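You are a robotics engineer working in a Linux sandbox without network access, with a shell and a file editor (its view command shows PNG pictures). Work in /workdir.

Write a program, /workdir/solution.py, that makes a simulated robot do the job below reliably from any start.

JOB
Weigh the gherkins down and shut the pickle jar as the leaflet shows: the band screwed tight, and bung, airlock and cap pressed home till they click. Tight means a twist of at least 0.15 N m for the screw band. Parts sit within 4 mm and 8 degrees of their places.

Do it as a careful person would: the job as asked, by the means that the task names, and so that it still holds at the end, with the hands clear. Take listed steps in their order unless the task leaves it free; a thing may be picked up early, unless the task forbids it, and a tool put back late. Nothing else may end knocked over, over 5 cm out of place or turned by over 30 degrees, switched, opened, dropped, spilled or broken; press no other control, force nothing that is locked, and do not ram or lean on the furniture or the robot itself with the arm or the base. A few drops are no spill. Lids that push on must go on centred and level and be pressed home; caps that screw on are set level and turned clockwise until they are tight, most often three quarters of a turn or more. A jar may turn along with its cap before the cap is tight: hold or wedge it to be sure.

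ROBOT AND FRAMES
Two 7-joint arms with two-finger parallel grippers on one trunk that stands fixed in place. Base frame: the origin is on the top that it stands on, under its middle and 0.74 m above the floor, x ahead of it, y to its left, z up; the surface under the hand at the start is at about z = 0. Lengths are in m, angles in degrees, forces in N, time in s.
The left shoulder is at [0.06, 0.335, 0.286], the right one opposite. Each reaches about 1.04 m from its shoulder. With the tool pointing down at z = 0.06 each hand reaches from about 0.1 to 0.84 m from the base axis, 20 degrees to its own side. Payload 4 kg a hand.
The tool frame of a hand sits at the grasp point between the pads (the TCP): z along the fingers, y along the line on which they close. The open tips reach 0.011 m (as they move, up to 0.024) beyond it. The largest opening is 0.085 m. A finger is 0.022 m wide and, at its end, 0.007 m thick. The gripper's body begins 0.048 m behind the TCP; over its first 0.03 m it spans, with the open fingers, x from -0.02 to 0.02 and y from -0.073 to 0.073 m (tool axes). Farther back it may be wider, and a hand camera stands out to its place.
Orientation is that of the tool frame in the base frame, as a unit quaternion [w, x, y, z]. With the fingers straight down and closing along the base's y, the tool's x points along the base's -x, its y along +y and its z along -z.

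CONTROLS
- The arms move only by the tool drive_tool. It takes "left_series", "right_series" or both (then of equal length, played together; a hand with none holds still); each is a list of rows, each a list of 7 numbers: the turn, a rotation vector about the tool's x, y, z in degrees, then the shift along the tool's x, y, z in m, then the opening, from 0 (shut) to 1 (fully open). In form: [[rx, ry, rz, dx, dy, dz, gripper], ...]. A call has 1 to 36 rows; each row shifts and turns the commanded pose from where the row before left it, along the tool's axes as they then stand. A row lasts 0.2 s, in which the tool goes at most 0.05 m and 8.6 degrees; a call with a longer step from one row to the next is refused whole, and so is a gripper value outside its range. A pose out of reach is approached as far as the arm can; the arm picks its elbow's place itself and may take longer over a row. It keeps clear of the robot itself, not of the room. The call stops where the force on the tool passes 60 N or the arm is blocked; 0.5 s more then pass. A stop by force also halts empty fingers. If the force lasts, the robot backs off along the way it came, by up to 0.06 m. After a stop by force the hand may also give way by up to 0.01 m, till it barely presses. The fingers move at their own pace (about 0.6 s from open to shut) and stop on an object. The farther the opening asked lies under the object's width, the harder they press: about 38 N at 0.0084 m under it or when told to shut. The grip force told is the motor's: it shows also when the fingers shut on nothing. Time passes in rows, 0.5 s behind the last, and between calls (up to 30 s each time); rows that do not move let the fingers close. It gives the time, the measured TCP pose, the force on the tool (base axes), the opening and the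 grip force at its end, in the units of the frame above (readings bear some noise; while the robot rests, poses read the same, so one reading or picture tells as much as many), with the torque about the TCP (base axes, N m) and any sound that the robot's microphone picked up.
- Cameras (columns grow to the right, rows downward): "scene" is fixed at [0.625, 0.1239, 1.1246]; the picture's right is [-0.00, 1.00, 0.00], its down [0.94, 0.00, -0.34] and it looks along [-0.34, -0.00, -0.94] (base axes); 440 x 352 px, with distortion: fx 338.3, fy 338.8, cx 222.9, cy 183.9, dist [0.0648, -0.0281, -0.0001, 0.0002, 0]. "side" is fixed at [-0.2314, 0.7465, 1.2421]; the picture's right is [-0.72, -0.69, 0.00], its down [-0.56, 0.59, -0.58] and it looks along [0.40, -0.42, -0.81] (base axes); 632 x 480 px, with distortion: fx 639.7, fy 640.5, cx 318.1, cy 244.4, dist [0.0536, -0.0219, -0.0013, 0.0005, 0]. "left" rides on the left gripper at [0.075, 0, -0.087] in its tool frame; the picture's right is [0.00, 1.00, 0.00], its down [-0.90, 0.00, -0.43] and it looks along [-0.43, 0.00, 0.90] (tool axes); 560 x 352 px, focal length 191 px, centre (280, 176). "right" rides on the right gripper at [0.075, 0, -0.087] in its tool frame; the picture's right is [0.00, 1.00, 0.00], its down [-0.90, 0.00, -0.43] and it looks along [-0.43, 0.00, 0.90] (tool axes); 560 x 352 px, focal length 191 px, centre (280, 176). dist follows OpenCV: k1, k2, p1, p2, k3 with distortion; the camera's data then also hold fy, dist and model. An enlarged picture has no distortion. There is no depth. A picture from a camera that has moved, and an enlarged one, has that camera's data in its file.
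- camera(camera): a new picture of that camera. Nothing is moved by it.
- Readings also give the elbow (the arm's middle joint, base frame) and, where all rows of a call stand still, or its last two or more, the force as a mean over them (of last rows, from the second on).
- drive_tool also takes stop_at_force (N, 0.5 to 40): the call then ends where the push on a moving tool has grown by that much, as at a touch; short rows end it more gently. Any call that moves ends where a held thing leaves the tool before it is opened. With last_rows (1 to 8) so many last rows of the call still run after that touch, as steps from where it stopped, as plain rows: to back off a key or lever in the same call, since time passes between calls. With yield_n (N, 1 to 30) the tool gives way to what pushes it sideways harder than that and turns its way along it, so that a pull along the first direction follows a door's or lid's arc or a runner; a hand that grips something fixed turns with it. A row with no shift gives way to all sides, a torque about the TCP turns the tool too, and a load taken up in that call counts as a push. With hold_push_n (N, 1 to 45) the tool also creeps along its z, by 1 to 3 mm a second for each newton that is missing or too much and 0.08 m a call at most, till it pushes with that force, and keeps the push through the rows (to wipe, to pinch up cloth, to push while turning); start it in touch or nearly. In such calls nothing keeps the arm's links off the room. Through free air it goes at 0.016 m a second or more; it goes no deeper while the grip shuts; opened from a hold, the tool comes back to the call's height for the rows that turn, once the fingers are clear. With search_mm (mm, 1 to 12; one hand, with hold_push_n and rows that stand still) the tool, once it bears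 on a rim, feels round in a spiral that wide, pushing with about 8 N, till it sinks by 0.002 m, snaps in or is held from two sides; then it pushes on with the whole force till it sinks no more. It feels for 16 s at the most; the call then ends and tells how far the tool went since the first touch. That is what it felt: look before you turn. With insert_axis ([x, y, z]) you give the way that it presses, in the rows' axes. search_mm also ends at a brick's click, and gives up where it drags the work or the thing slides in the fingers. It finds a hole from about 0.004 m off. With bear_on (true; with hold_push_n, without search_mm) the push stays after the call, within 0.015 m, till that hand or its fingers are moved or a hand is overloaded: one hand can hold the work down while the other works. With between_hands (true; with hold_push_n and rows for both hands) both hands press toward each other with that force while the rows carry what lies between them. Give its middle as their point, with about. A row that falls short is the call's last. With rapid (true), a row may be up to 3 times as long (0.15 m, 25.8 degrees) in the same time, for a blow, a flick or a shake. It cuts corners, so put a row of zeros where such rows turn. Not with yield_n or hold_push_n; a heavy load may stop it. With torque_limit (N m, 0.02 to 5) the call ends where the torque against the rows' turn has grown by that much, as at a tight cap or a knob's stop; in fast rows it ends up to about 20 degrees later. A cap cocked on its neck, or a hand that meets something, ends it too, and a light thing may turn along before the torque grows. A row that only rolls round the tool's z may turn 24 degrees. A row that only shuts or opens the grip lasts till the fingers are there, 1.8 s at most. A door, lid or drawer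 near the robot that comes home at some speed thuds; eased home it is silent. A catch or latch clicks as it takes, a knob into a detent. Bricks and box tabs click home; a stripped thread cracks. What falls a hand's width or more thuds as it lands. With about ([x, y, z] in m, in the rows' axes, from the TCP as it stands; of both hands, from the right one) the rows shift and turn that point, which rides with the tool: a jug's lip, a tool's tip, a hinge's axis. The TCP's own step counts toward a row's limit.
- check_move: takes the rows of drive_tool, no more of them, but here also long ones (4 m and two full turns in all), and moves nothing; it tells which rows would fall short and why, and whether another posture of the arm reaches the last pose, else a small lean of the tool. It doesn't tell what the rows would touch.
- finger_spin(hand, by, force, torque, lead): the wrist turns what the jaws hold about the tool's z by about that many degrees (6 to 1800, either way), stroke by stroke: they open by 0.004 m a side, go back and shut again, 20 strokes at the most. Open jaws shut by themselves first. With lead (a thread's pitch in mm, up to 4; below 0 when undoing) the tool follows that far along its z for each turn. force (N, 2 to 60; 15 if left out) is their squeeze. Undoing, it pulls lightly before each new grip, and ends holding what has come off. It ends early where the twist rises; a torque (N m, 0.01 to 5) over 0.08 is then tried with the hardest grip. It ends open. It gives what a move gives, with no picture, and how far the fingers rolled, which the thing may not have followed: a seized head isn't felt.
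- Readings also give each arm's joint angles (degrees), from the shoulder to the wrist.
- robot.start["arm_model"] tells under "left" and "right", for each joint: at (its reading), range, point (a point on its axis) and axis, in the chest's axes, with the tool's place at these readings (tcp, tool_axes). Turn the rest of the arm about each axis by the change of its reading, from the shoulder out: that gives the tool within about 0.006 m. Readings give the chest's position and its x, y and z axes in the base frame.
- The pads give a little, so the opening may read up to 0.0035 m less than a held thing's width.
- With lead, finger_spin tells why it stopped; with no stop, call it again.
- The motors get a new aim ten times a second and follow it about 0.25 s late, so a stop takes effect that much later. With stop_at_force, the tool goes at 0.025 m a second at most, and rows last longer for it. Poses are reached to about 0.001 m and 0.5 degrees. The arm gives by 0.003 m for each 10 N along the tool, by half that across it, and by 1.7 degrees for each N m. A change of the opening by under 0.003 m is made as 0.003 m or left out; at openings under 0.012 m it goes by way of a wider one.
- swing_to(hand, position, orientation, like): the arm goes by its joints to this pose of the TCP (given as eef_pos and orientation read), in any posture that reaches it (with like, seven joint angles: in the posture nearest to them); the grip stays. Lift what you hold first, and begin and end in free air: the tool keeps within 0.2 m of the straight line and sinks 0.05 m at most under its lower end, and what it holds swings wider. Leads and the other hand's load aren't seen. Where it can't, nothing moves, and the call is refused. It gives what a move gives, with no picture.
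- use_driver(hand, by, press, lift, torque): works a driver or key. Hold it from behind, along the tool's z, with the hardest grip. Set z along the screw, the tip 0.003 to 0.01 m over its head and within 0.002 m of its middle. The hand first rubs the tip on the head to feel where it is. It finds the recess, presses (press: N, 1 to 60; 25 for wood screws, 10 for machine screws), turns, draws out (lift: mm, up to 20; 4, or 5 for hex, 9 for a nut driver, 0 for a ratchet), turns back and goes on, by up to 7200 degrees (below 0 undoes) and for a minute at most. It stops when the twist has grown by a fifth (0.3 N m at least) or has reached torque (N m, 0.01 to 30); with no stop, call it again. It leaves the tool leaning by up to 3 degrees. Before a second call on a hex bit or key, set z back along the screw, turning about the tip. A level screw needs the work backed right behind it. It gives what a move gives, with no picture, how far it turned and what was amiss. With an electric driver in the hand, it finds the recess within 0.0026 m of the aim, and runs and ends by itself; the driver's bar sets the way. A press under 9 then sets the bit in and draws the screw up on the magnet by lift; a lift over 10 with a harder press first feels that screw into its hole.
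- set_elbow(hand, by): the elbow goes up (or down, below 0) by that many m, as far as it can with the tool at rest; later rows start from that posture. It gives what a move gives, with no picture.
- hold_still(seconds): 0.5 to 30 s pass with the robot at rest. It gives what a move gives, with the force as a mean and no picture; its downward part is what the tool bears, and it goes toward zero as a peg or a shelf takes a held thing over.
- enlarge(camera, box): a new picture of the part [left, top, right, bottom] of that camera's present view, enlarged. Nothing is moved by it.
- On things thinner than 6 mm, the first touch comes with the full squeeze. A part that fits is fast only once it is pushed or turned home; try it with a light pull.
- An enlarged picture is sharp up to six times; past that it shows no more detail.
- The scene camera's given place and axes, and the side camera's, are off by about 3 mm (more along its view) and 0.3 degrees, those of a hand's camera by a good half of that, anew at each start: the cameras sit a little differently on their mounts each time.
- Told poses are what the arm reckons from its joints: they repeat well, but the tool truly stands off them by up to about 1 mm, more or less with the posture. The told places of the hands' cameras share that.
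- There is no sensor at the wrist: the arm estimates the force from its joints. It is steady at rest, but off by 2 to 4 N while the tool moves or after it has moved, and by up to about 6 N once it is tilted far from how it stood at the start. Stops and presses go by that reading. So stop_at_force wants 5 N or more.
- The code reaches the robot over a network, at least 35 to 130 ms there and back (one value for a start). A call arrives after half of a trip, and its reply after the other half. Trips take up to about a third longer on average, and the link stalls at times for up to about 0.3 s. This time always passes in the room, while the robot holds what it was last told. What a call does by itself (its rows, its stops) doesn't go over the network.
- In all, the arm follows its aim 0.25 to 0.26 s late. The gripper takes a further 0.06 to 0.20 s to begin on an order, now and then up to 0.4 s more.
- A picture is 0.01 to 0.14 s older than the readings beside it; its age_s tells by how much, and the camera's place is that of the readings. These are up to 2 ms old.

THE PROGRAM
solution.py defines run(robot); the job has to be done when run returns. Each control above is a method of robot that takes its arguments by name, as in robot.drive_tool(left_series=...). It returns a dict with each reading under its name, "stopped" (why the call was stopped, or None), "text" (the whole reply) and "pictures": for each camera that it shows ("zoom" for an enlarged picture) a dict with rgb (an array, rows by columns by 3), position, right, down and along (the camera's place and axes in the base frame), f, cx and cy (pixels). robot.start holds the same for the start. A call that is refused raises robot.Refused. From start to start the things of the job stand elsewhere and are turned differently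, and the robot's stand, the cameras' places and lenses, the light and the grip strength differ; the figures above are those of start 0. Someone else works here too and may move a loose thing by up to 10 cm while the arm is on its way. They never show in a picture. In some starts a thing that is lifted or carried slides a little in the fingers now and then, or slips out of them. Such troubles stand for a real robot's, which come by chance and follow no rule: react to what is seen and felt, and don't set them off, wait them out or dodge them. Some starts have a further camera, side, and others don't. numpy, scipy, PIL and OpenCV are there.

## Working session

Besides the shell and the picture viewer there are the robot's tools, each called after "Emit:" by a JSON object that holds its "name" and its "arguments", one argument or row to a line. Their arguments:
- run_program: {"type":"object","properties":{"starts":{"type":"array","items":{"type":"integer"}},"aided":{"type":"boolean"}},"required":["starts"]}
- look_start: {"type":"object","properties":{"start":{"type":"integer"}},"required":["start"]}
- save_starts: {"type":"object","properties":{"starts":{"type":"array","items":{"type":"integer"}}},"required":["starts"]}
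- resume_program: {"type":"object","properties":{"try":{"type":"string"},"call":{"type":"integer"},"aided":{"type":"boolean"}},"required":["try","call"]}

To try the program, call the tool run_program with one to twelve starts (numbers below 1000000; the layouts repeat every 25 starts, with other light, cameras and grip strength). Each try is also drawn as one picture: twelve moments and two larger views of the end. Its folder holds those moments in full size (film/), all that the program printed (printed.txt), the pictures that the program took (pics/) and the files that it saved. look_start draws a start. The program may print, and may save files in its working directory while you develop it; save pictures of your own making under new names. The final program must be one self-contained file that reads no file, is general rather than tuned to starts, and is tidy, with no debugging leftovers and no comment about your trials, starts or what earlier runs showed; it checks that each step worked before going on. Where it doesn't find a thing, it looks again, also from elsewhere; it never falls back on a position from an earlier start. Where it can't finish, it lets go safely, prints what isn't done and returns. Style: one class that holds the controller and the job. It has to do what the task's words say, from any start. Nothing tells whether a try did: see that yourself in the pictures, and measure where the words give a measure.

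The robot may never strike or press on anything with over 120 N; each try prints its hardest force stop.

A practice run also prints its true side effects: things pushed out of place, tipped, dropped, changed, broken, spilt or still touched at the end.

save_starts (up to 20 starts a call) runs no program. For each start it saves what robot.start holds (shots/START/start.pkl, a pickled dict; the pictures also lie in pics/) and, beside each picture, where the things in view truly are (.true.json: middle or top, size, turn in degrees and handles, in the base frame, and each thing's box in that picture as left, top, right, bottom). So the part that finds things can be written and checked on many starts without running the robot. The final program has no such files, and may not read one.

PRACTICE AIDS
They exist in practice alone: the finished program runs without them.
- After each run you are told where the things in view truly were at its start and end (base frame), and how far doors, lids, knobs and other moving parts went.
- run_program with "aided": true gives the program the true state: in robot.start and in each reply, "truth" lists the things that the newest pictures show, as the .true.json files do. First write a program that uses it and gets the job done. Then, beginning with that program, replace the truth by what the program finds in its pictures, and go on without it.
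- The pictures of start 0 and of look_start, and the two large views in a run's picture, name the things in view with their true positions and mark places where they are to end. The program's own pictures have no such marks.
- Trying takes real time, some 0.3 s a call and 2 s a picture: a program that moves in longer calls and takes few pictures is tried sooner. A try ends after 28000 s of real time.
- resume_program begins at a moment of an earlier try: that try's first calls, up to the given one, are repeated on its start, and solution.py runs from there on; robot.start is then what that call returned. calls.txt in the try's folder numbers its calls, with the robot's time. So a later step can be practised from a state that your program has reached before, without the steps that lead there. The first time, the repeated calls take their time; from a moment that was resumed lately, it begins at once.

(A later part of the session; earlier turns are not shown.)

```bash
cd /workdir; ls; wc -l src/*; cat src/a_geom.py
```

```text
dev
pics
runs
shots
solution.py
src
start0
tmp
  186 src/a_geom.py
   83 src/b_mesh.py
  162 src/c_parts.py
  291 src/d_vision.py
  807 src/e_job.py
 1529 total
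"""Weighs the gherkins down and shuts the pickle jar, as its leaflet shows.

Lengths are in metres unless a name or a note says millimetres, angles are in
degrees, and poses are 4 x 4 matrices in the robot's base frame.
"""
import heapq
from types import SimpleNamespace

import cv2
import numpy as np
from scipy.spatial import cKDTree
from scipy.spatial.transform import Rotation

MM = 0.001
HANDS = ("left", "right")
OTHER = {"left": "right", "right": "left"}


# ---------------------------------------------------------------- geometry

def rot(axis, degrees):
    """Turn about axis 0, 1 or 2; an array of angles gives an array of poses."""
    angle = np.radians(np.asarray(degrees, float))
    pose = np.broadcast_to(np.eye(4), angle.shape + (4, 4)).copy()
    i, j = (axis + 1) % 3, (axis + 2) % 3
    pose[..., i, i] = pose[..., j, j] = np.cos(angle)
    pose[..., j, i] = np.sin(angle)
    pose[..., i, j] = -np.sin(angle)
    return pose


def shift(x=0.0, y=0.0, z=0.0):
    pose = np.eye(4)
    pose[:3, 3] = x, y, z
    return pose


def swivel(point, degrees):
    """Turn about the upright through a point."""
    return shift(*point) @ rot(2, degrees) @ shift(*-point)


def screw(step):
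    """Pose from a shift and a rotation vector in degrees."""
    pose = shift(*step[:3])
    pose[:3, :3] = cv2.Rodrigues(np.radians(np.asarray(step[3:], float)))[0]
    return pose


def between(a, b):
    """Shift and rotation vector that lead from pose a to pose b, in a's axes."""
    step = np.linalg.inv(a) @ b
    turn = Rotation.from_matrix(step[:3, :3]).as_rotvec(degrees=True)
    return np.r_[step[:3, 3], turn]


def line(a, b, pace=0.04, turn=7.0):
    """Evenly spaced poses on the straight way from a to b, without a."""
    step = between(a, b)
    count = int(max(np.linalg.norm(step[:3]) / pace, np.linalg.norm(step[3:]) / turn)) + 1
    return [a @ screw(step * (i + 1) / count) for i in range(count)]


def apply(pose, points):
    return np.asarray(points) @ pose[:3, :3].T + pose[:3, 3]


def wrap(degrees, period=360.0):
    return (degrees + period / 2) % period - period / 2


def heading(vector):
    return np.degrees(np.arctan2(vector[1], vector[0]))


def lean(pose):
    """Angle between a pose's z axis and straight up."""
    return np.degrees(np.arccos(np.clip(pose[2, 2], -1, 1)))


def spins(count=24):
    return rot(2, np.arange(count) * 360 / count)


def circle(pose, radius, count=24):
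    return (pose @ spins(count) @ [radius, 0, 0, 1])[:, :3]


def apart(a, b):
    """Distance between two poses, seen from above."""
    return float(np.hypot(*(a[:2, 3] - b[:2, 3])))


# ---------------------------------------------------------------- the robot

SHOULDER = {"left": np.array([0.06, 0.335, 0.286]), "right": np.array([0.06, -0.335, 0.286])}
JOINT_SIGNS = {"left": np.array([-1, 1, 1, 1, 1, 1, 1]), "right": np.array([1, 1, -1, 1, -1, 1, -1])}
UPPER_ARM, FOREARM, HAND_LENGTH = 0.4208, 0.3143, 0.3095
JOINT_LOW = np.array([-150, -60, -90, 20, -140, 12, -168])
JOINT_HIGH = np.array([150, 110, 90, 142, 140, 113, 168])
PARKED = np.array([0.0, -30, 0, 90, 0, 100, 0])
FULL_OPENING = 0.085
TOOL_DOWN = rot(1, 180)
CAMERA_MOUNT = shift(0.075, 0, -0.0877) @ rot(1, -25.5) @ rot(2, 90)
HAND_LENS = np.array([[191.2, 0, 280], [0, 191.2, 176], [0, 0, 1]])
HAND_PICTURE = (560, 352)


def arm_frames(hand, joints):
    """Elbow, wrist and tool poses for joint angles that all count about +z or +y."""
    q = np.moveaxis(np.asarray(joints, float), -1, 0)
    elbow = shift(*SHOULDER[hand]) @ rot(2, q[0]) @ rot(1, q[1]) @ rot(2, q[2]) @ shift(z=UPPER_ARM)
    wrist = elbow @ rot(1, q[3]) @ rot(2, q[4]) @ shift(z=FOREARM)
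    return elbow, wrist, wrist @ rot(1, q[5]) @ rot(2, q[6] + 180) @ shift(z=HAND_LENGTH)


def arm_joints(hand, tool):
    """Joint angles that put the tool at these poses with the elbow straight up."""
    tool = np.asarray(tool)
    x, y, z = np.moveaxis(tool[..., :3, 3] - HAND_LENGTH * tool[..., :3, 2] - SHOULDER[hand], -1, 0)
    cosine = (x * x + y * y + z * z - UPPER_ARM ** 2 - FOREARM ** 2) / (2 * UPPER_ARM * FOREARM)
    bend = np.arccos(np.clip(cosine, -1, 1))
    rise = np.arctan2(np.hypot(x, y), z) - np.arctan2(FOREARM * np.sin(bend), UPPER_ARM + FOREARM * np.cos(bend))
    swing = np.arctan2(y, x)
    rest = rot(1, -np.degrees(rise + bend)) @ rot(2, -np.degrees(swing)) @ tool
    return np.degrees(np.stack([
        swing, rise, 0 * rise, bend, np.arctan2(rest[..., 1, 2], rest[..., 0, 2]),
        np.arccos(np.clip(rest[..., 2, 2], -1, 1)), np.arctan2(-rest[..., 2, 1], rest[..., 2, 0])], -1))


def joint_room(joints):
    """Degrees left to the nearest limit; below zero the pose is out of reach."""
    return np.minimum(joints - JOINT_LOW, JOINT_HIGH - joints).min(-1)


def strain(hand, tool):
    """How awkward these tool poses are for an arm; endless where they are out of reach."""
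    joints = arm_joints(hand, tool)
    room = joint_room(joints)
    across = np.maximum(-np.sign(SHOULDER[hand][1]) * tool[..., 1, 3], 0)
    awkward = 0.4 * np.maximum(20 - room, 0) + 0.03 * np.abs(joints[..., 4]) + 0.01 * np.abs(joints[..., 6])
    return np.where(room > 0, awkward + 0.05 * np.maximum(60 - joints[..., 3], 0) + 40 * across, np.inf)


def detours(hand, joints):
    """Postures near a given one that take the hand up, back or aside, out of the way of things."""
    tool = arm_frames(hand, joints)[2]
    tools = [shift(z=up) @ tool for up in (0.03, 0.07, 0.14, 0.24)] + [tool @ shift(z=-back) for back in (0.06, 0.14)]
    tools += [shift(*place) @ tool for aside, up in ((0.05, 0.05), (0.16, 0.06), (0.1, 0.2))
              for place in circle(shift(z=up), aside, 6)]
    folded = [joints + part * (PARKED - joints) * [0, 1, 1, 1, 1, 1, 0] for part in (0.3, 0.6, 1.0)]
    return [posture for posture in [*arm_joints(hand, np.array(tools)), *folded] if joint_room(posture) > -3]


def tip_reach(opening):
    """How far the finger tips stand out beyond the TCP at this opening."""
    return 0.011 + np.sqrt(0.05715 ** 2 - (opening / 2 - 0.0049) ** 2) - 0.0437


def hand_balls(opening):
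    """Balls (x, y, z, radius) that cover the hand, in the tool frame; the pads come first."""
    tip, half = tip_reach(opening), opening / 2
    balls = [(x, side * (half + 0.0035), tip - back, 0.0055)
             for side in (-1, 1) for x in (-0.006, 0.006) for back in (0.0055, 0.016, 0.027)]
    for side in (-1, 1):
        balls += [(0, side * (half + 0.006), tip - 0.044, 0.016),
                  (0, side * (half * 0.8 + 0.02), tip - 0.066, 0.022),
                  (0, side * (half * 0.2 + 0.044), -0.07, 0.023),
                  (0.05, side * 0.025, -0.165, 0.034)]
    balls += [(0.075, 0, -0.1, 0.032)]
    balls += [(0, 0, -back, 0.048) for back in (0.1, 0.14, 0.18, 0.22, 0.26, 0.31)]
    return np.array(balls)


PAD_BALLS = 12


def arm_balls(hand, joints, carried):
    """Balls that cover the arm in each posture: those given in the tool frame, then the links."""
    elbow, wrist, tool = arm_frames(hand, np.atleast_2d(joints))
    elbow, wrist = elbow[:, None, :3, 3], wrist[:, None, :3, 3]
    along = np.linspace(0.2, 1, 5)[:, None]
    centres = np.concatenate([carried[:, :3] @ tool[:, :3, :3].transpose(0, 2, 1) + tool[:, None, :3, 3],
                              wrist + along * (elbow - wrist),
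                              SHOULDER[hand] + along * (elbow - SHOULDER[hand])], 1)
    return centres, np.r_[carried[:, 3], np.full(10, 0.058)]
```

```bash
cd /workdir; cat src/c_parts.py
```

```text
# ---------------------------------------------------------------- the things
# Every part has its origin under its middle, as it stands when it is fitted;
# a weight has it on the axis of the jar.

LEAFLET_FACE = shift(y=-0.096) @ rot(0, 63)
SHAPES = {
    "jar": mesh(lathe([(60.85, 158), (60.85, 172.1), (52, 172.1), (52, 175.1), (48.8, 175.1), (48.8, 158)]),
                lathe([(0, 124.2), (48.1, 124.2), (48.1, 124.3), (0, 124.3)]), glass=True),
    "grid": mesh(lathe([(0, 0), (47.15, 0), (47.15, 4.3), (7, 4.3), (7, 36), (0, 36)], 1.0)),
    "weight": mesh(half_lathe([(45.2, 0), (45.2, 13.4), (43.3, 15.9)], 8),
                   block(19.4, 28.6, -15.5, 15.5, 15.9, 31.5)),
    "seal": mesh(lathe([(56, 0), (60.85, 0), (60.85, 3.5), (52.7, 3.5), (52.7, 0), (56, 0)], 0.3)),
    "lid": mesh(lathe([(8.2, 5), (8.2, 0), (47, 0), (47, 9.2), (60.55, 9.2), (60.55, 13.3), (16.8, 13.3), (16.8, 25),
                       (8.2, 25), (8.2, 5)], 0.25)),
    "band": mesh(lathe([(63, 10), (63, 0), (65.75, 0), (65.75, 26), (51.8, 26), (51.8, 23), (63, 23), (63, 10)], 0.8),
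                 block(50, 73.4, -5.8, 5.8, 26, 46, 1.1), block(-73.4, -50, -5.8, 5.8, 26, 46, 1.1)),
    "bung": mesh(lathe([(4.8, 10), (4.8, 0), (6.7, 0), (8, 4), (8, 13), (13.95, 13), (13.95, 21.6), (6.1, 21.6),
                        (4.8, 20.9), (4.8, 10)])),
    "cup": mesh(lathe([(0, 0), (3.9, 0), (3.9, 17), (16.8, 17), (16.8, 51), (20.4, 51), (20.4, 53), (16.8, 53),
                       (16.8, 61.6), (14.8, 61.6), (14.8, 20), (0, 20)])),
    "float": mesh(lathe([(0, 0), (10.45, 0), (10.45, 29), (5.95, 29), (5.95, 43.9), (0, 43.9)], 0.85)),
    "cap": mesh(lathe([(0, 20), (18.5, 20), (18.5, 0), (20.7, 0), (20.7, 22.4), (0, 22.4)], 0.55)),
    "cross": mesh(block(-70, 70, -7, 7, 0, 12), block(-7, 7, -70, 70, 0, 12)),
    "rack": mesh(block(-60, 60, -28, 28, 0, 20)),
    "leaflet": mesh(apply(LEAFLET_FACE, block(-210, 210, 0, 297, -1, 0))),
}
PAD = [(-10.9, -26.3), (10.9, -26.3), (10.9, 6.6), (9.6, 9.6), (6.6, 10.9), (-6.6, 10.9), (-9.6, 9.6), (-10.9, 6.6)]
OPEN_PADS = mesh(*(apply(rot(2, side) @ rot(0, 90), prism(PAD, *layer))
                   for side in (0, 180) for layer in ((42.54, 44.07), (44.07, 49.18))))
BRINE = mesh(lathe([(0, 124), (48, 124), (48, 125), (0, 125)]))
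LEAFLET_BODY = mesh(apply(LEAFLET_FACE, block(-218, 218, -8, 305, -1, 6)), block(-218, 218, 30, 105, 0, 260),
                    block(-218, 218, -96, 105, 0, 1))
JAR_BODY = mesh(lathe([(70, 0), (70, 140), (61, 158), (61, 172), (52, 175), (49, 175), (49, 125), (0, 125)]))
BODIES = {**SHAPES, "jar": JAR_BODY, "leaflet": LEAFLET_BODY}
CLOUDS = {kind: cloud(shape, 0.013 if kind == "leaflet" else 0.007) for kind, shape in BODIES.items()}
MIDDLES = {kind: (shape.corners.min(0) + shape.corners.max(0)) / 2 for kind, shape in BODIES.items()}
RADII = {kind: np.linalg.norm(shape.corners - MIDDLES[kind], axis=1).max() for kind, shape in BODIES.items()}

# Log of red over green, of blue over green and of brightness over the picture's; spread of the first two, of the last.
COLOURS = {
    "jar": (0.0, -0.6, -0.05, 0.22, 0.6), "grid": (0.0, -0.04, 0.35, 0.09, 0.3),
    "weight": (0.03, -0.03, -0.25, 0.07, 0.5), "seal": (0.76, -0.6, 0.3, 0.25, 0.7),
    "lid": (0.05, -0.1, 0.35, 0.09, 0.3), "band": (-0.5, -0.47, -0.3, 0.2, 0.8),
    "bung": (0.04, -0.02, -1.0, 0.12, 0.4), "cup": (-0.05, 0.0, 0.1, 0.06, 0.4),
    "float": (0.23, -1.05, 0.1, 0.3, 0.7), "cap": (0.98, -0.15, 0.2, 0.26, 0.7),
    "cross": (0.3, -0.43, 0.1, 0.15, 0.6), "rack": (0.28, -0.42, 0.1, 0.15, 0.6),
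    "leaflet": (0.07, -0.12, 0.25, 0.08, 0.4),
}

# The ways in which a thing comes to rest: its pose, the height of its outline and the period of its turn.
UPRIGHT = np.eye(4)
RESTS = {
    "jar": [(UPRIGHT, 0.1245, 0)], "grid": [(UPRIGHT, 0.003, 0)], "weight": [(shift(x=-0.024), 0.011, 360)],
    "seal": [(UPRIGHT, 0.003, 0)], "lid": [(UPRIGHT, 0.012, 0)], "band": [(UPRIGHT, 0.024, 180)],
    "bung": [(UPRIGHT, 0.019, 0)], "cup": [(shift(z=0.0183) @ rot(1, 84.2) @ shift(z=-0.031), 0.018, 360)],
    "float": [(UPRIGHT, 0.022, 0)], "cap": [(UPRIGHT, 0.018, 0)],
    "cross": [(UPRIGHT, 0.01, 90)], "rack": [(UPRIGHT, 0.018, 180)],
}


# The leaflet's steps. For each kind of part: what it is centred on, the heights of its foot where it first
# meets the jar, where it can be let go at the latest and where it is home, and the most that the tool may lean.
STEPS = ("grid", "weight 1", "weight 2", "seal", "lid", "band", "bung", "cup", "float", "cap")
SEATS = {kind: SimpleNamespace(on=on, entry=entry * MM, landed=landed * MM, home=home * MM, lean=most)
         for kind, (on, entry, landed, home, most) in {
             "grid": ("jar", 175, 129, 126, 20), "weight": ("grid", 175, 133, 130, 15),
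             "seal": ("jar", 175, 177.5, 172, 20), "lid": ("jar", 176, 171, 168, 30),
             "band": ("lid", 181, 168.5, 165, 30), "bung": ("lid", 193, 190, 180, 30),
             "cup": ("bung", 202.5, 194, 186, 85), "float": ("bung", 248, 223, 213, 15),
             "cap": ("bung", 248, 244, 239.5, 30)}.items()}

# How much wider than a part the fingers open to leave it on the jar, where that differs from the usual.
RELEASE_ROOM = {"weight": 0.0035, "seal": 0.005, "float": 0.005, "cup": 0.02}

# Push fits: the height of the face to press on, the opening that sets the finger tips on it, and the height
# and the width at which the part can be turned.
PUSH_FITS = {"bung": (0.022, 0.0, 0.015, 0.028), "cup": (0.062, 0.026, 0.0545, 0.034), "cap": (0.023, 0.0, 0.01, 0.042)}

# The band's thread: its lead, the height under which the band is down, and the rise in twist that means tight.
BAND_LEAD, BAND_DOWN, TIGHT_TWIST = 0.006, 0.161, 0.5


def kind_of(name):
    return name.split()[0]


def pinch(place, width, tilt):
    """Tool pose that has the lowest corners of the pads at a place, closes along its y and leans by tilt."""
    corner = 0.0066 * np.clip(tilt / 30, -1, 1)
    rise = 0.0043 + (0.0066 - abs(corner)) * abs(np.sin(np.radians(tilt)))
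    return place @ shift(z=rise) @ rot(1, tilt) @ TOOL_DOWN @ shift(x=corner, z=0.0043 - tip_reach(width))


def list_grasps(kind):
    """The ways to hold a part: tool poses in its frame, widths, costs, and whether it can be fitted so."""
    places = {
        "grid": [(spin @ shift(z=0.016), 0.014, 0) for spin in spins()],
        "weight": [(shift(0.024, 0, 0.023) @ rot(2, turn), 0.010, 0) for turn in (90, 270)]
        + [(shift(0.024, 0, 0.019) @ spin, 0.032, np.inf) for spin in spins(2)],
        "seal": [(spin @ shift(0.057, 0, height) @ rot(2, turn), 0.009, cost) for spin in spins()
                 for turn in (90, 270) for height, cost in ((-0.0003, 0), (0.0009, 5))],
        "lid": [(spin @ shift(z=0.0155), 0.034, 0) for spin in spins()],
        "band": [(spin @ shift(0.062, 0, 0.029) @ rot(2, turn), width, cost) for spin in spins(2)
                 for turn, width, cost in ((0, 0.012, 0), (180, 0.012, 0), (90, 0.024, 3), (270, 0.024, 3))]
        + [(spin @ shift(0.059, 0, 0.012) @ rot(2, turn), 0.014, np.inf)
           for spin in spins() if abs(spin[1, 0]) > 0.4 for turn in (90, 270)],
        "bung": [(spin @ shift(z=0.0135), 0.028, 0) for spin in spins()],
        "float": [(spin @ shift(z=0.033), 0.012, 0) for spin in spins()],
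        "cap": [(spin @ shift(z=0.008), 0.042, 0) for spin in spins()],
    }
    if kind == "cup":
        grasps = []
        for tilt in range(40, 90, 5):
            level = 0.051 - (0.011 + 0.009 * np.cos(np.radians(tilt))) / np.sin(np.radians(tilt))
            tool = shift(z=level) @ rot(1, -tilt) @ TOOL_DOWN @ shift(z=0.009 - tip_reach(0.034))
            grasps += [(tool @ rot(2, turn), 0.034, cost + 0.15 * abs(tilt - 55), True)
                       for turn, cost in ((0, 0), (180, 10))]
    else:
        grasps = [(pinch(place, width, tilt), width, min(cost, 5) + 0.3 * abs(tilt),
                   cost < np.inf and abs(tilt) <= SEATS[kind].lean)
                  for place, width, cost in places[kind] for tilt in range(-55, 56, 5)]
    return SimpleNamespace(**dict(zip(("tool", "width", "cost", "fits"), map(np.array, zip(*grasps)))))


GRASPS = {kind: list_grasps(kind) for kind in SEATS}


def tube(radius, length):
    return mesh(lathe([(0, 0), *((radius, z) for z in np.linspace(0, length, 8)), (0, length)])[:, ::4])


def hand_model(tool, opening):
    """The fingers and the palm, a little too large."""
    tip, half = tip_reach(opening) / MM, opening / MM / 2
    skins = [block(-24, 24, -62, 62, -90, -46)]
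    for side in (rot(2, 0), rot(2, 180)):
        skins += [apply(side, skin) for skin in (
            block(-12, 12, half - 0.3, half + 8.5, tip - 39, tip + 1),
            block(-15, 15, half + 4, half + 15, tip - 50, tip - 6),
            block(-21, 21, half * 0.6 + 3, half + 30, -50, tip - 38))]
    return [(mesh(*skins), tool)]


def arm_model(hand, joints):
    """The foot and the links of an arm."""
    elbow, wrist, _ = arm_frames(hand, joints)
    return [(tube(53, 340), shift(*SHOULDER[hand][:2])), (tube(60, 440), elbow @ rot(0, 180)),
            (tube(56, 340), wrist @ rot(0, 180))]


POST = [(tube(56, 110), np.eye(4)), (tube(32, 900), shift(x=0.01) @ rot(1, -14))]

# Places of the hand cameras for a look over the table: x, y to the hand's own side, z, and the forward lean.
SURVEYS = ([(0.24, 0.2, 0.46, 0), (0.44, 0.24, 0.5, 25)], [(0.3, 0.38, 0.46, 3), (0.52, 0.06, 0.5, 30)],
           [(0.3, 0.04, 0.5, -5), (0.46, 0.34, 0.52, 15)])
SEARCH_ORDER = ("jar", "band", "seal", "cap", "rack", "cross", "lid", "grid", "bung", "float", "weight 1", "weight 2",
                "cup")
LEAST_SCORE = {**dict.fromkeys(RESTS, 0.33), "cross": 0.18, "float": 0.15, "cup": 0.18}
LEAST_SUPPORT = 0.45
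STAND_OFF = 0.075
```

```bash
cd /workdir; sed -n 1,420p src/e_job.py
```

```text
# ---------------------------------------------------------------- the job

class PickleJarJob:
    """Finds the parts with the hand cameras and fits them to the jar one by one, checking each."""

    def __init__(self, robot):
        self.robot = robot
        self.readings = dict(robot.start)
        self.opening = dict.fromkeys(HANDS, FULL_OPENING)
        self.camera_error = dict.fromkeys(HANDS, np.eye(4))
        self.clicks = 0
        self.loose = {}      # poses of the things on the table
        self.built = {}      # poses of the jar and of the parts on it
        self.held = None     # hand, name and pose in the tool frame of the part being carried
        self.done = []
        self.gherkins = 0.0

    # ------------------------------------------------------------ moving

    def call(self, control, **arguments):
        reply = getattr(self.robot, control)(**arguments)
        self.readings.update(reply)
        heard = [row for row in reply["text"].splitlines() if row.startswith("heard")]
        self.clicks += sum(row.count("snap") + row.count("click") for row in heard)
        if self.held and "left the tool" in (reply["stopped"] or ""):
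            self.lose()
        return reply

    def lose(self):
        """Notes where the part has slipped out of the hand, and breaks off what was being done with it."""
        held, self.held = self.held, None
        self.loose[held.name] = self.tool(held.hand) @ held.pose
        raise InterruptedError(f"the {held.name} slipped out of the hand")

    def tool(self, hand):
        pose = shift(*self.readings[hand + "_eef_pos"])
        pose[:3, :3] = Rotation.from_quat(np.roll(self.readings[hand + "_orientation"], -1)).as_matrix()
        return pose

    def joints(self, hand):
        return np.array(self.readings[hand + "_joint angles"]) * JOINT_SIGNS[hand]

    def force(self, hand):
        return np.array(self.readings[hand + "_wrist_force"])

    def drive(self, hand, steps, **options):
        """Runs steps, each a shift and a rotation vector in the tool's axes; tells whether all of them ran."""
        rows = [[*np.roll(step, 3).tolist(), min(self.opening[hand] / FULL_OPENING, 1.0)] for step in steps]
        return not any(self.call("drive_tool", **{hand + "_series": rows[first:first + 36]}, **options)["stopped"]
                       for first in range(0, len(rows), 36))

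    def move(self, hand, goal, pace=0.02, **options):
        poses = [self.tool(hand), *line(self.tool(hand), goal, pace)]
        return self.drive(hand, [between(a, b) for a, b in zip(poses, poses[1:])], **options)

    def grip(self, hand, opening):
        self.opening[hand] = float(opening)
        self.drive(hand, [np.zeros(6)])

    def settle(self, hand, goal):
        """Goes to a pose nearby and corrects what the arm has left over."""
        for _ in range(4):
            free = self.move(hand, goal, 0.004, stop_at_force=10)
            left = between(self.tool(hand), goal)
            if not free or (apart(self.tool(hand), goal) < 0.25 * MM and np.linalg.norm(left[3:]) < 0.4):
                break

    def feel(self, hand, goal, force=6):
        """Goes gently toward a pose until there or until something stays in the way; gives the way left."""
        left = np.inf
        for _ in range(6):
            before = left
            free = self.move(hand, goal, 0.002, stop_at_force=force)
            left = np.linalg.norm(between(self.tool(hand), goal)[:3])
            if free or before - left < 0.5 * MM:
                break
        return left

    def swing(self, hand, joints, splits=2):
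        tool = arm_frames(hand, joints)[2]
        turn = np.roll(Rotation.from_matrix(tool[:3, :3]).as_quat(), 1)
        try:
            reply = self.call("swing_to", hand=hand, position=tool[:3, 3].tolist(), orientation=turn.tolist(),
                              like=(joints * JOINT_SIGNS[hand]).tolist())
        except self.robot.Refused:
            if not splits:
                raise
            self.swing(hand, (self.joints(hand) + joints) / 2, splits - 1)
            self.swing(hand, joints, splits - 1)
            return
        if reply["stopped"]:
            raise RuntimeError(f"the {hand} arm was stopped on its way")

    # ------------------------------------------------------------ keeping clear

    def clearance(self, hand, opening=None, ignore=None, loaded=True, fingers=True):
        """A function that gives, for postures of an arm, the narrowest gap to anything around."""
        carried = hand_balls(self.opening[hand] if opening is None else opening)
        near_table = np.arange(len(carried)) < PAD_BALLS
        if not fingers:
            keep = carried[:, 2] < -0.025
            carried, near_table = carried[keep], near_table[keep]
        if loaded and self.held and self.held.hand == hand:
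            load = apply(self.held.pose, CLOUDS[kind_of(self.held.name)][::2])
            carried = np.vstack([carried, np.c_[load, np.full(len(load), 0.002)]])
            near_table = np.r_[near_table, np.ones(len(load), bool)]
        things = {**self.loose, **self.built}
        points = np.vstack([[0, 0, -1]] + [apply(pose, CLOUDS[kind_of(name)])
                                           for name, pose in things.items() if name != ignore])
        tree = cKDTree(points)
        other, other_radii = arm_balls(OTHER[hand], self.joints(OTHER[hand]), hand_balls(FULL_OPENING)[PAD_BALLS - 1:])
        walls = []
        if "leaflet" in things:
            facing = heading(things["leaflet"][:, 1])
            normals = rot(2, [facing, 90 * round(facing / 90)])[:, :3, 0]
            walls += [(normal, normal @ things["leaflet"][:3, 3] + 0.125) for normal in normals]
            walls += [(normal, max(least, (points @ normal).max() + 0.04))
                      for normal, least in zip(np.array([[1, 0, 0], [0, 1, 0], [0, -1, 0]]), (1.0, 0.6, 0.6))]

        def gaps(joints):
            centres, radii = arm_balls(hand, joints, carried)
            x, y, z = np.moveaxis(centres, -1, 0)

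            def column(axis, radius, top):
                beside, above = np.hypot(x - axis[0], y - axis[1]) - radius, z - top
                return np.hypot(np.maximum(beside, 0), np.maximum(above, 0))

            on_hand = np.arange(len(radii)) < len(carried)
            gap = np.min([
                z + 0.012 * np.r_[near_table, np.zeros(len(radii) - len(carried))],
                tree.query(centres, distance_upper_bound=0.12)[0] - 0.001,
                column((0, 0), 0.056, 0.11), column((np.minimum(0.025 - 0.25 * z, 0), 0), 0.035, 2.0),
                column(SHOULDER[OTHER[hand]], 0.07, 0.36), np.where(on_hand, column(SHOULDER[hand], 0.05, 0.34), 1),
                (np.linalg.norm(centres[:, :, None] - other[0], axis=3) - other_radii).min(2) - 0.03,
                *(limit - centres @ normal for normal, limit in walls)], 0)
            return (gap - radii).min(1)

        return gaps

    def route(self, hand, goal, room):
        """Postures that lead to a goal posture and keep this much room, except near the ends; None if there are none."""
        gaps = self.clearance(hand)
        nodes = np.array([self.joints(hand), goal, *detours(hand, self.joints(hand)), *detours(hand, goal)])
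        ends, end_gaps = arm_frames(hand, nodes[:2])[2][:, :3, 3], gaps(nodes[:2])

        def passable(joints):
            distance = np.linalg.norm(arm_frames(hand, joints)[2][:, None, :3, 3] - ends, axis=2)
            return gaps(joints) >= np.minimum((end_gaps - 0.002 + 4 * room * distance).min(1), room)

        def span(a, b):
            return np.abs((nodes[a] - nodes[b]) * [1, 1, 1, 1, 0.5, 0.5, 0.2]).max()

        queue, unreached = [(0.0, 0.0, [0])], set(np.flatnonzero(passable(nodes)))
        while queue:
            _, length, way = heapq.heappop(queue)
            if way[-1] not in unreached:
                continue
            if len(way) > 1:
                leg = np.linspace(nodes[way[-2]], nodes[way[-1]], int(span(*way[-2:]) / 1.2) + 3)
                if not (passable(leg[::5]).all() and passable(leg).all()):
                    continue
            if way[-1] == 1:
                return nodes[way[1:]]
            unreached.remove(way[-1])
            for node in unreached:
                longer = length + span(way[-1], node) + 15
                heapq.heappush(queue, (longer + span(node, 1) + 15 * (node != 1), longer, way + [node]))
        return None

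    def reach(self, hand, joints):
        """Takes an arm to a posture by a free route; tells whether there was one."""
        for room in (0.03, 0.012):
            way = self.route(hand, joints, room)
            if way is not None:
                for posture in way:
                    self.swing(hand, posture)
                return True
        return False

    def park(self, hand):
        if np.abs(self.joints(hand) - PARKED)[:6].max() > 3:
            wrist = np.clip(self.joints(hand)[6], -90, 90)
            if not self.reach(hand, np.r_[PARKED[:6], wrist]):
                raise RuntimeError(f"the {hand} arm has no free way back")

    def travel(self, hand, goal):
        """Parks the other arm and takes the tool to a pose; tells whether there was a free route."""
        self.park(OTHER[hand])
        return self.reach(hand, arm_joints(hand, goal))

    def easiest(self, hand, tools, costs=0.0, gap=0.004, **options):
        """Indices of the sequences of tool poses that an arm can follow clear of things, and their costs, best first."""
        costs = costs + strain(hand, tools).max(1) + 0.01 * np.abs(
            arm_joints(hand, tools[:, 0]) - self.joints(hand)).max(1)
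        joints = arm_joints(hand, tools)
        costs[np.abs(np.diff(joints, axis=1)).max((1, 2), initial=0) > 60] = np.inf
        able = np.flatnonzero(costs < np.inf)
        if len(able):
            gaps = self.clearance(hand, **options)(joints[able].reshape(-1, 7)).reshape(len(able), -1).min(1)
            costs[able] += 400 * np.maximum(gap + 0.012 - gaps, 0)
            able = able[gaps > gap]
        able = able[np.argsort(costs[able])]
        return able, costs[able]

    # ------------------------------------------------------------ looking

    def own_model(self, hand):
        """What may hide things from a hand's camera: the robot itself."""
        model = POST + hand_model(self.tool(hand), self.readings[hand + "_opening"])
        return model + [link for side in HANDS for link in arm_model(side, self.joints(side))]

    def load_model(self, hand):
        if not self.held or self.held.hand != hand:
            return []
        squash = np.eye(4)
        if self.held.name == "bung":
            squash[1, 1] = np.clip(self.readings[hand + "_opening"] / self.held.width + 0.02, 0.3, 1)
        return [(SHAPES[kind_of(self.held.name)], self.tool(hand) @ squash @ self.held.pose)]

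    def enlarge(self, hand, box):
        picture = self.call("enlarge", camera=hand, box=[int(round(edge)) for edge in box])["pictures"]["zoom"]
        return make_view(picture, self.camera_error[hand])

    def overview(self):
        """The whole view of the fixed camera, without the robot."""
        height, width = self.robot.start["pictures"]["scene"]["rgb"].shape[:2]
        picture = self.call("enlarge", camera="scene", box=[0, 0, width, height])["pictures"]["zoom"]
        return without(make_view(picture, np.eye(4)), [part for hand in HANDS for part in self.own_model(hand)])

    def hand_camera(self, hand):
        return SimpleNamespace(pose=self.tool(hand) @ CAMERA_MOUNT, lens=HAND_LENS, size=HAND_PICTURE)

    def zoom(self, hand, points, margin):
        """A still, enlarged view of some points and a margin around them, without the robot."""
        self.call("hold_still", seconds=0.5)
        pixels = project(self.hand_camera(hand), points[:, None] + margin * np.r_[np.eye(3), -np.eye(3)])
        whole = np.array(HAND_PICTURE)
        low, high = np.clip(pixels.min((0, 1)), 0, whole), np.clip(pixels.max((0, 1)), 0, whole)
        half = whole * np.clip(((high - low) / whole).max(), 0.17, 1) / 2
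        middle = np.clip((low + high) / 2, half, whole - half)
        return without(self.enlarge(hand, [*(middle - half), *(middle + half)]), self.own_model(hand), 1)

    def wide_views(self, hand):
        self.call("hold_still", seconds=0.5)
        return [without(self.enlarge(hand, box), self.own_model(hand), 1)
                for box in ([0, 8, 300, 197], [260, 8, 560, 197])]

    def calibrate(self, hand):
        """Finds how a camera sits on its mount from the open pads; tells whether they were seen well."""
        self.camera_error[hand] = np.eye(4)
        view = self.enlarge(hand, [172, 172, 388, 308])
        motion, support = fit([view], [(OPEN_PADS, self.tool(hand))], view.pose, (2, 2, 2, 0.08, 0.08, 0.08))
        if support > 0.6:
            self.camera_error[hand] = np.linalg.inv(motion @ view.pose) @ view.pose
        return support > 0.6

    def survey_views(self, stations, calibrating=False):
        views = []
        for hand in HANDS:
            uncalibrated = calibrating
            for x, y, z, forward in stations:
                camera = shift(x, y * np.sign(SHOULDER[hand][1]), z) @ rot(1, -forward) @ rot(2, 180) @ TOOL_DOWN
                if self.travel(hand, camera @ shift(*-CAMERA_MOUNT[:3, 3])):
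                    if uncalibrated:
                        self.call("hold_still", seconds=0.5)
                        uncalibrated = not self.calibrate(hand)
                    views += self.wide_views(hand)
        return views

    def look_at(self, hand, target, radius, tools, distances, slant_cost=0.15):
        """Takes a camera, turned as in one of these tool poses, to where it sees a level circle best."""
        camera = self.hand_camera(hand)
        hiding = hand_model(self.tool(hand), self.readings[hand + "_opening"]) + self.load_model(hand)
        clear = cv2.erode(1 - cover(camera, hiding), np.ones((9, 9)), borderValue=0)
        aims = np.array([(u, v, 1) for u in range(130, 431, 30) for v in range(40, 221, 20)])
        aims = aims @ np.linalg.inv(HAND_LENS).T
        aims = (np.multiply.outer(distances, aims / np.linalg.norm(aims, axis=1, keepdims=True))).reshape(-1, 3)
        poses, costs = [], []
        for tool in tools:
            axes = (tool @ CAMERA_MOUNT)[:3, :3]
            seen = (aims[:, None] + (circle(target, radius) - target[:3, 3]) @ axes) @ HAND_LENS.T
            share = sample(clear, seen[..., :2] / np.maximum(seen[..., 2:], 0.01)).mean(1)
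            rays = aims @ axes.T
            lengths = np.linalg.norm(rays, axis=1)
            cost = 40 * (1 - share) + slant_cost * np.degrees(np.arccos(-rays[:, 2] / lengths)) + 60 * lengths
            for best in np.argsort(cost)[:max(300 // len(tools), 6)]:
                pose = tool.copy()
                pose[:3, 3] = target[:3, 3] - rays[best] - tool[:3, :3] @ CAMERA_MOUNT[:3, 3]
                poses.append(pose)
                costs.append(cost[best])
        self.park(OTHER[hand])
        order, _ = self.easiest(hand, np.array(poses)[:, None], np.array(costs), gap=0.015)
        return any(self.travel(hand, poses[index]) for index in order[:5])

    def known_model(self, *but):
        return [(BODIES[kind_of(name)], pose) for name, pose in {**self.loose, **self.built}.items() if name not in but]

    def candidates(self, views, name, middle=(0.5, 0.0), half=(0.56, 0.64), pitch=0.002):
        """Places on the table where these views may show a thing, best first, as (score, pose)."""
        kind = kind_of(name)
        lying_on = {"seal": "cross"}.get(kind)
        views = [without(view, self.known_model(name, lying_on)) for view in views]
        found = [place for rest in RESTS[kind] for place in spot(views, kind, rest, middle, half, pitch)]
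        before_wall = np.linalg.inv(self.loose["leaflet"])[1]
        return sorted((place for place in found if before_wall @ place[1][:, 3] < 0.09), key=lambda place: -place[0])

    def survey(self):
        """Looks over the table, from more places if need be, until everything is found."""
        views, overview = [], self.overview()
        for stations in SURVEYS:
            views += self.survey_views(stations, calibrating=not views)
            self.loose, self.built = {}, {}
            score, leaflet = spot_leaflet([overview, *views])
            missing = ["leaflet"]
            if score > 0.35:
                self.loose["leaflet"] = leaflet
                missing = []
                for name in SEARCH_ORDER:
                    found = self.candidates(views, name)
                    if found and found[0][0] > LEAST_SCORE[kind_of(name)]:
                        (self.built if name == "jar" else self.loose)[name] = found[0][1]
                    else:
                        missing.append(name)
            if not missing:
                return
        if {"leaflet", "jar"} & set(missing):
            raise RuntimeError(f"the {missing[0]} was not found")

    def search(self, name, wrong):
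        """Looks for a lost part near its last place, then all over the table, leaving out places known to be wrong."""
        last = self.loose.pop(name, None)
        views = []
        for stations in (None, *SURVEYS):
            if stations:
                views += self.survey_views(stations)
            elif last is not None:
                views += self.views_around(last)
            for score, pose in self.candidates(views, name):
                if score > LEAST_SCORE[kind_of(name)] and all(apart(pose, place) > 0.015 for place in wrong):
                    self.loose[name] = pose
                    return
        raise RuntimeError(f"the {name} was not found")

    def views_around(self, pose):
        """Wide views of a place, from the hand that is nearest."""
        tools = [spin @ rot(1, tilt) @ TOOL_DOWN for spin in spins(12) for tilt in (0, -20, -40)]
        for hand in sorted(HANDS, key=lambda side: np.linalg.norm(SHOULDER[side] - pose[:3, 3])):
            self.park(OTHER[hand])
            self.grip(hand, FULL_OPENING)
            if self.look_at(hand, shift(*pose[:3, 3]), 0.13, tools, (0.34, 0.42)):
                return self.wide_views(hand)
        return []

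    def refine(self, view, kind, pose, doubt):
        """A thing's pose fitted to a view, and the share of its edges that were found."""
        view = heightened(view) if kind in ("jar", "cup") else view
        motion, support = fit([view], [(SHAPES[kind], pose)], shift(*apply(pose, MIDDLES[kind])), doubt)
        return motion @ pose, support

    def measure(self, hand, name):
        """Takes a close look at a loose part and corrects its pose; tells whether it is there."""
        kind, pose = kind_of(name), self.loose[name]
        middle = apply(pose, MIDDLES[kind])
        view = self.zoom(hand, apply(pose, SHAPES[kind].corners), 0.022)
        rests = (4, 4, 4, 5, 5, 0) if kind == "seal" else (4, 4, 0.5, 0.3, 0.3, 7 * (kind in ("weight", "band", "cup")))
        fits = [self.refine(view, kind, pose, rests)]
        if fits[0][1] < 0.75:
            guesses = [guess for _, guess in self.candidates([view], name, middle, (0.1, 0.1), 0.001)[:2]]
            guesses += [swivel(middle, 180) @ pose] * (kind == "cup")
            fits += [self.refine(view, kind, guess, rests) for guess in guesses]
        pose, support = max(fits, key=lambda result: result[1])
        if support > LEAST_SUPPORT:
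            self.loose[name] = pose
        return support > LEAST_SUPPORT

    def measure_hold(self):
        """Checks that the part is still in the hand, and corrects for how it has slid."""
        hand, kind = self.held.hand, kind_of(self.held.name)
        view = self.zoom(hand, apply(self.tool(hand) @ self.held.pose, SHAPES[kind].corners), 0.01)
        view = heightened(view) if kind == "cup" else view
        tool = self.tool(hand)
        if self.readings[hand + "_opening"] < 0.3 * self.held.width:
            self.lose()
        motion, support = np.eye(4), 0.24
        for doubt in ((1, 0.4, 0.4, 0.4, 0.6, 0.7), (5, 0.4, 5, 0.6, 8, 1)):
            found = fit([view], self.load_model(hand), tool @ shift(z=0.015), doubt)
            if found[1] > support + 0.06:
                motion, support = found
        self.held.pose = np.linalg.inv(tool) @ motion @ tool @ self.held.pose

    def landmarks(self):
        """The parts by which the jar's place is best seen now, and the circle that takes them in."""
        if "lid" in self.built:
            names = [name for name in ("band", "lid", "bung") if name in self.built]
        else:
            names = list(self.built)
        return names, shift(*self.built["jar"][:2, 3], 0.18 if "lid" in names else 0.172)

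    def sight(self, view, doubt):
        """Corrects the place of the jar, with all that is on it; tells whether it was seen."""
        names, top = self.landmarks()
        model = {name: (SHAPES[kind_of(name)], self.built[name]) for name in names}
        motion, support = fit([heightened(view) if "jar" in names else view], list(model.values()), top, doubt)
        if support < LEAST_SUPPORT:
            return False
        self.built = {name: motion @ pose for name, pose in self.built.items()}
        if "band" in names:
            name = names[-1]
            around = without(view, [(SHAPES["band"], self.built["band"])])
            pose, support = self.refine(around, name, self.built[name], (1.2, 1.2, 0, 0, 0, 0))
            if support > LEAST_SUPPORT:
                self.built[name] = pose
        self.built = {name: shift(z=-motion[2, 3]) @ pose for name, pose in self.built.items()}
        return True

    def sight_jar(self, hand, tool):
        """Looks at the jar past the hand, turned as it will be there, and follows the jar if it has been moved."""
        for distances in ((0.17, 0.2, 0.24, 0.28), (0.3, 0.34), (0.22, 0.26), (0.36, 0.42)):
```

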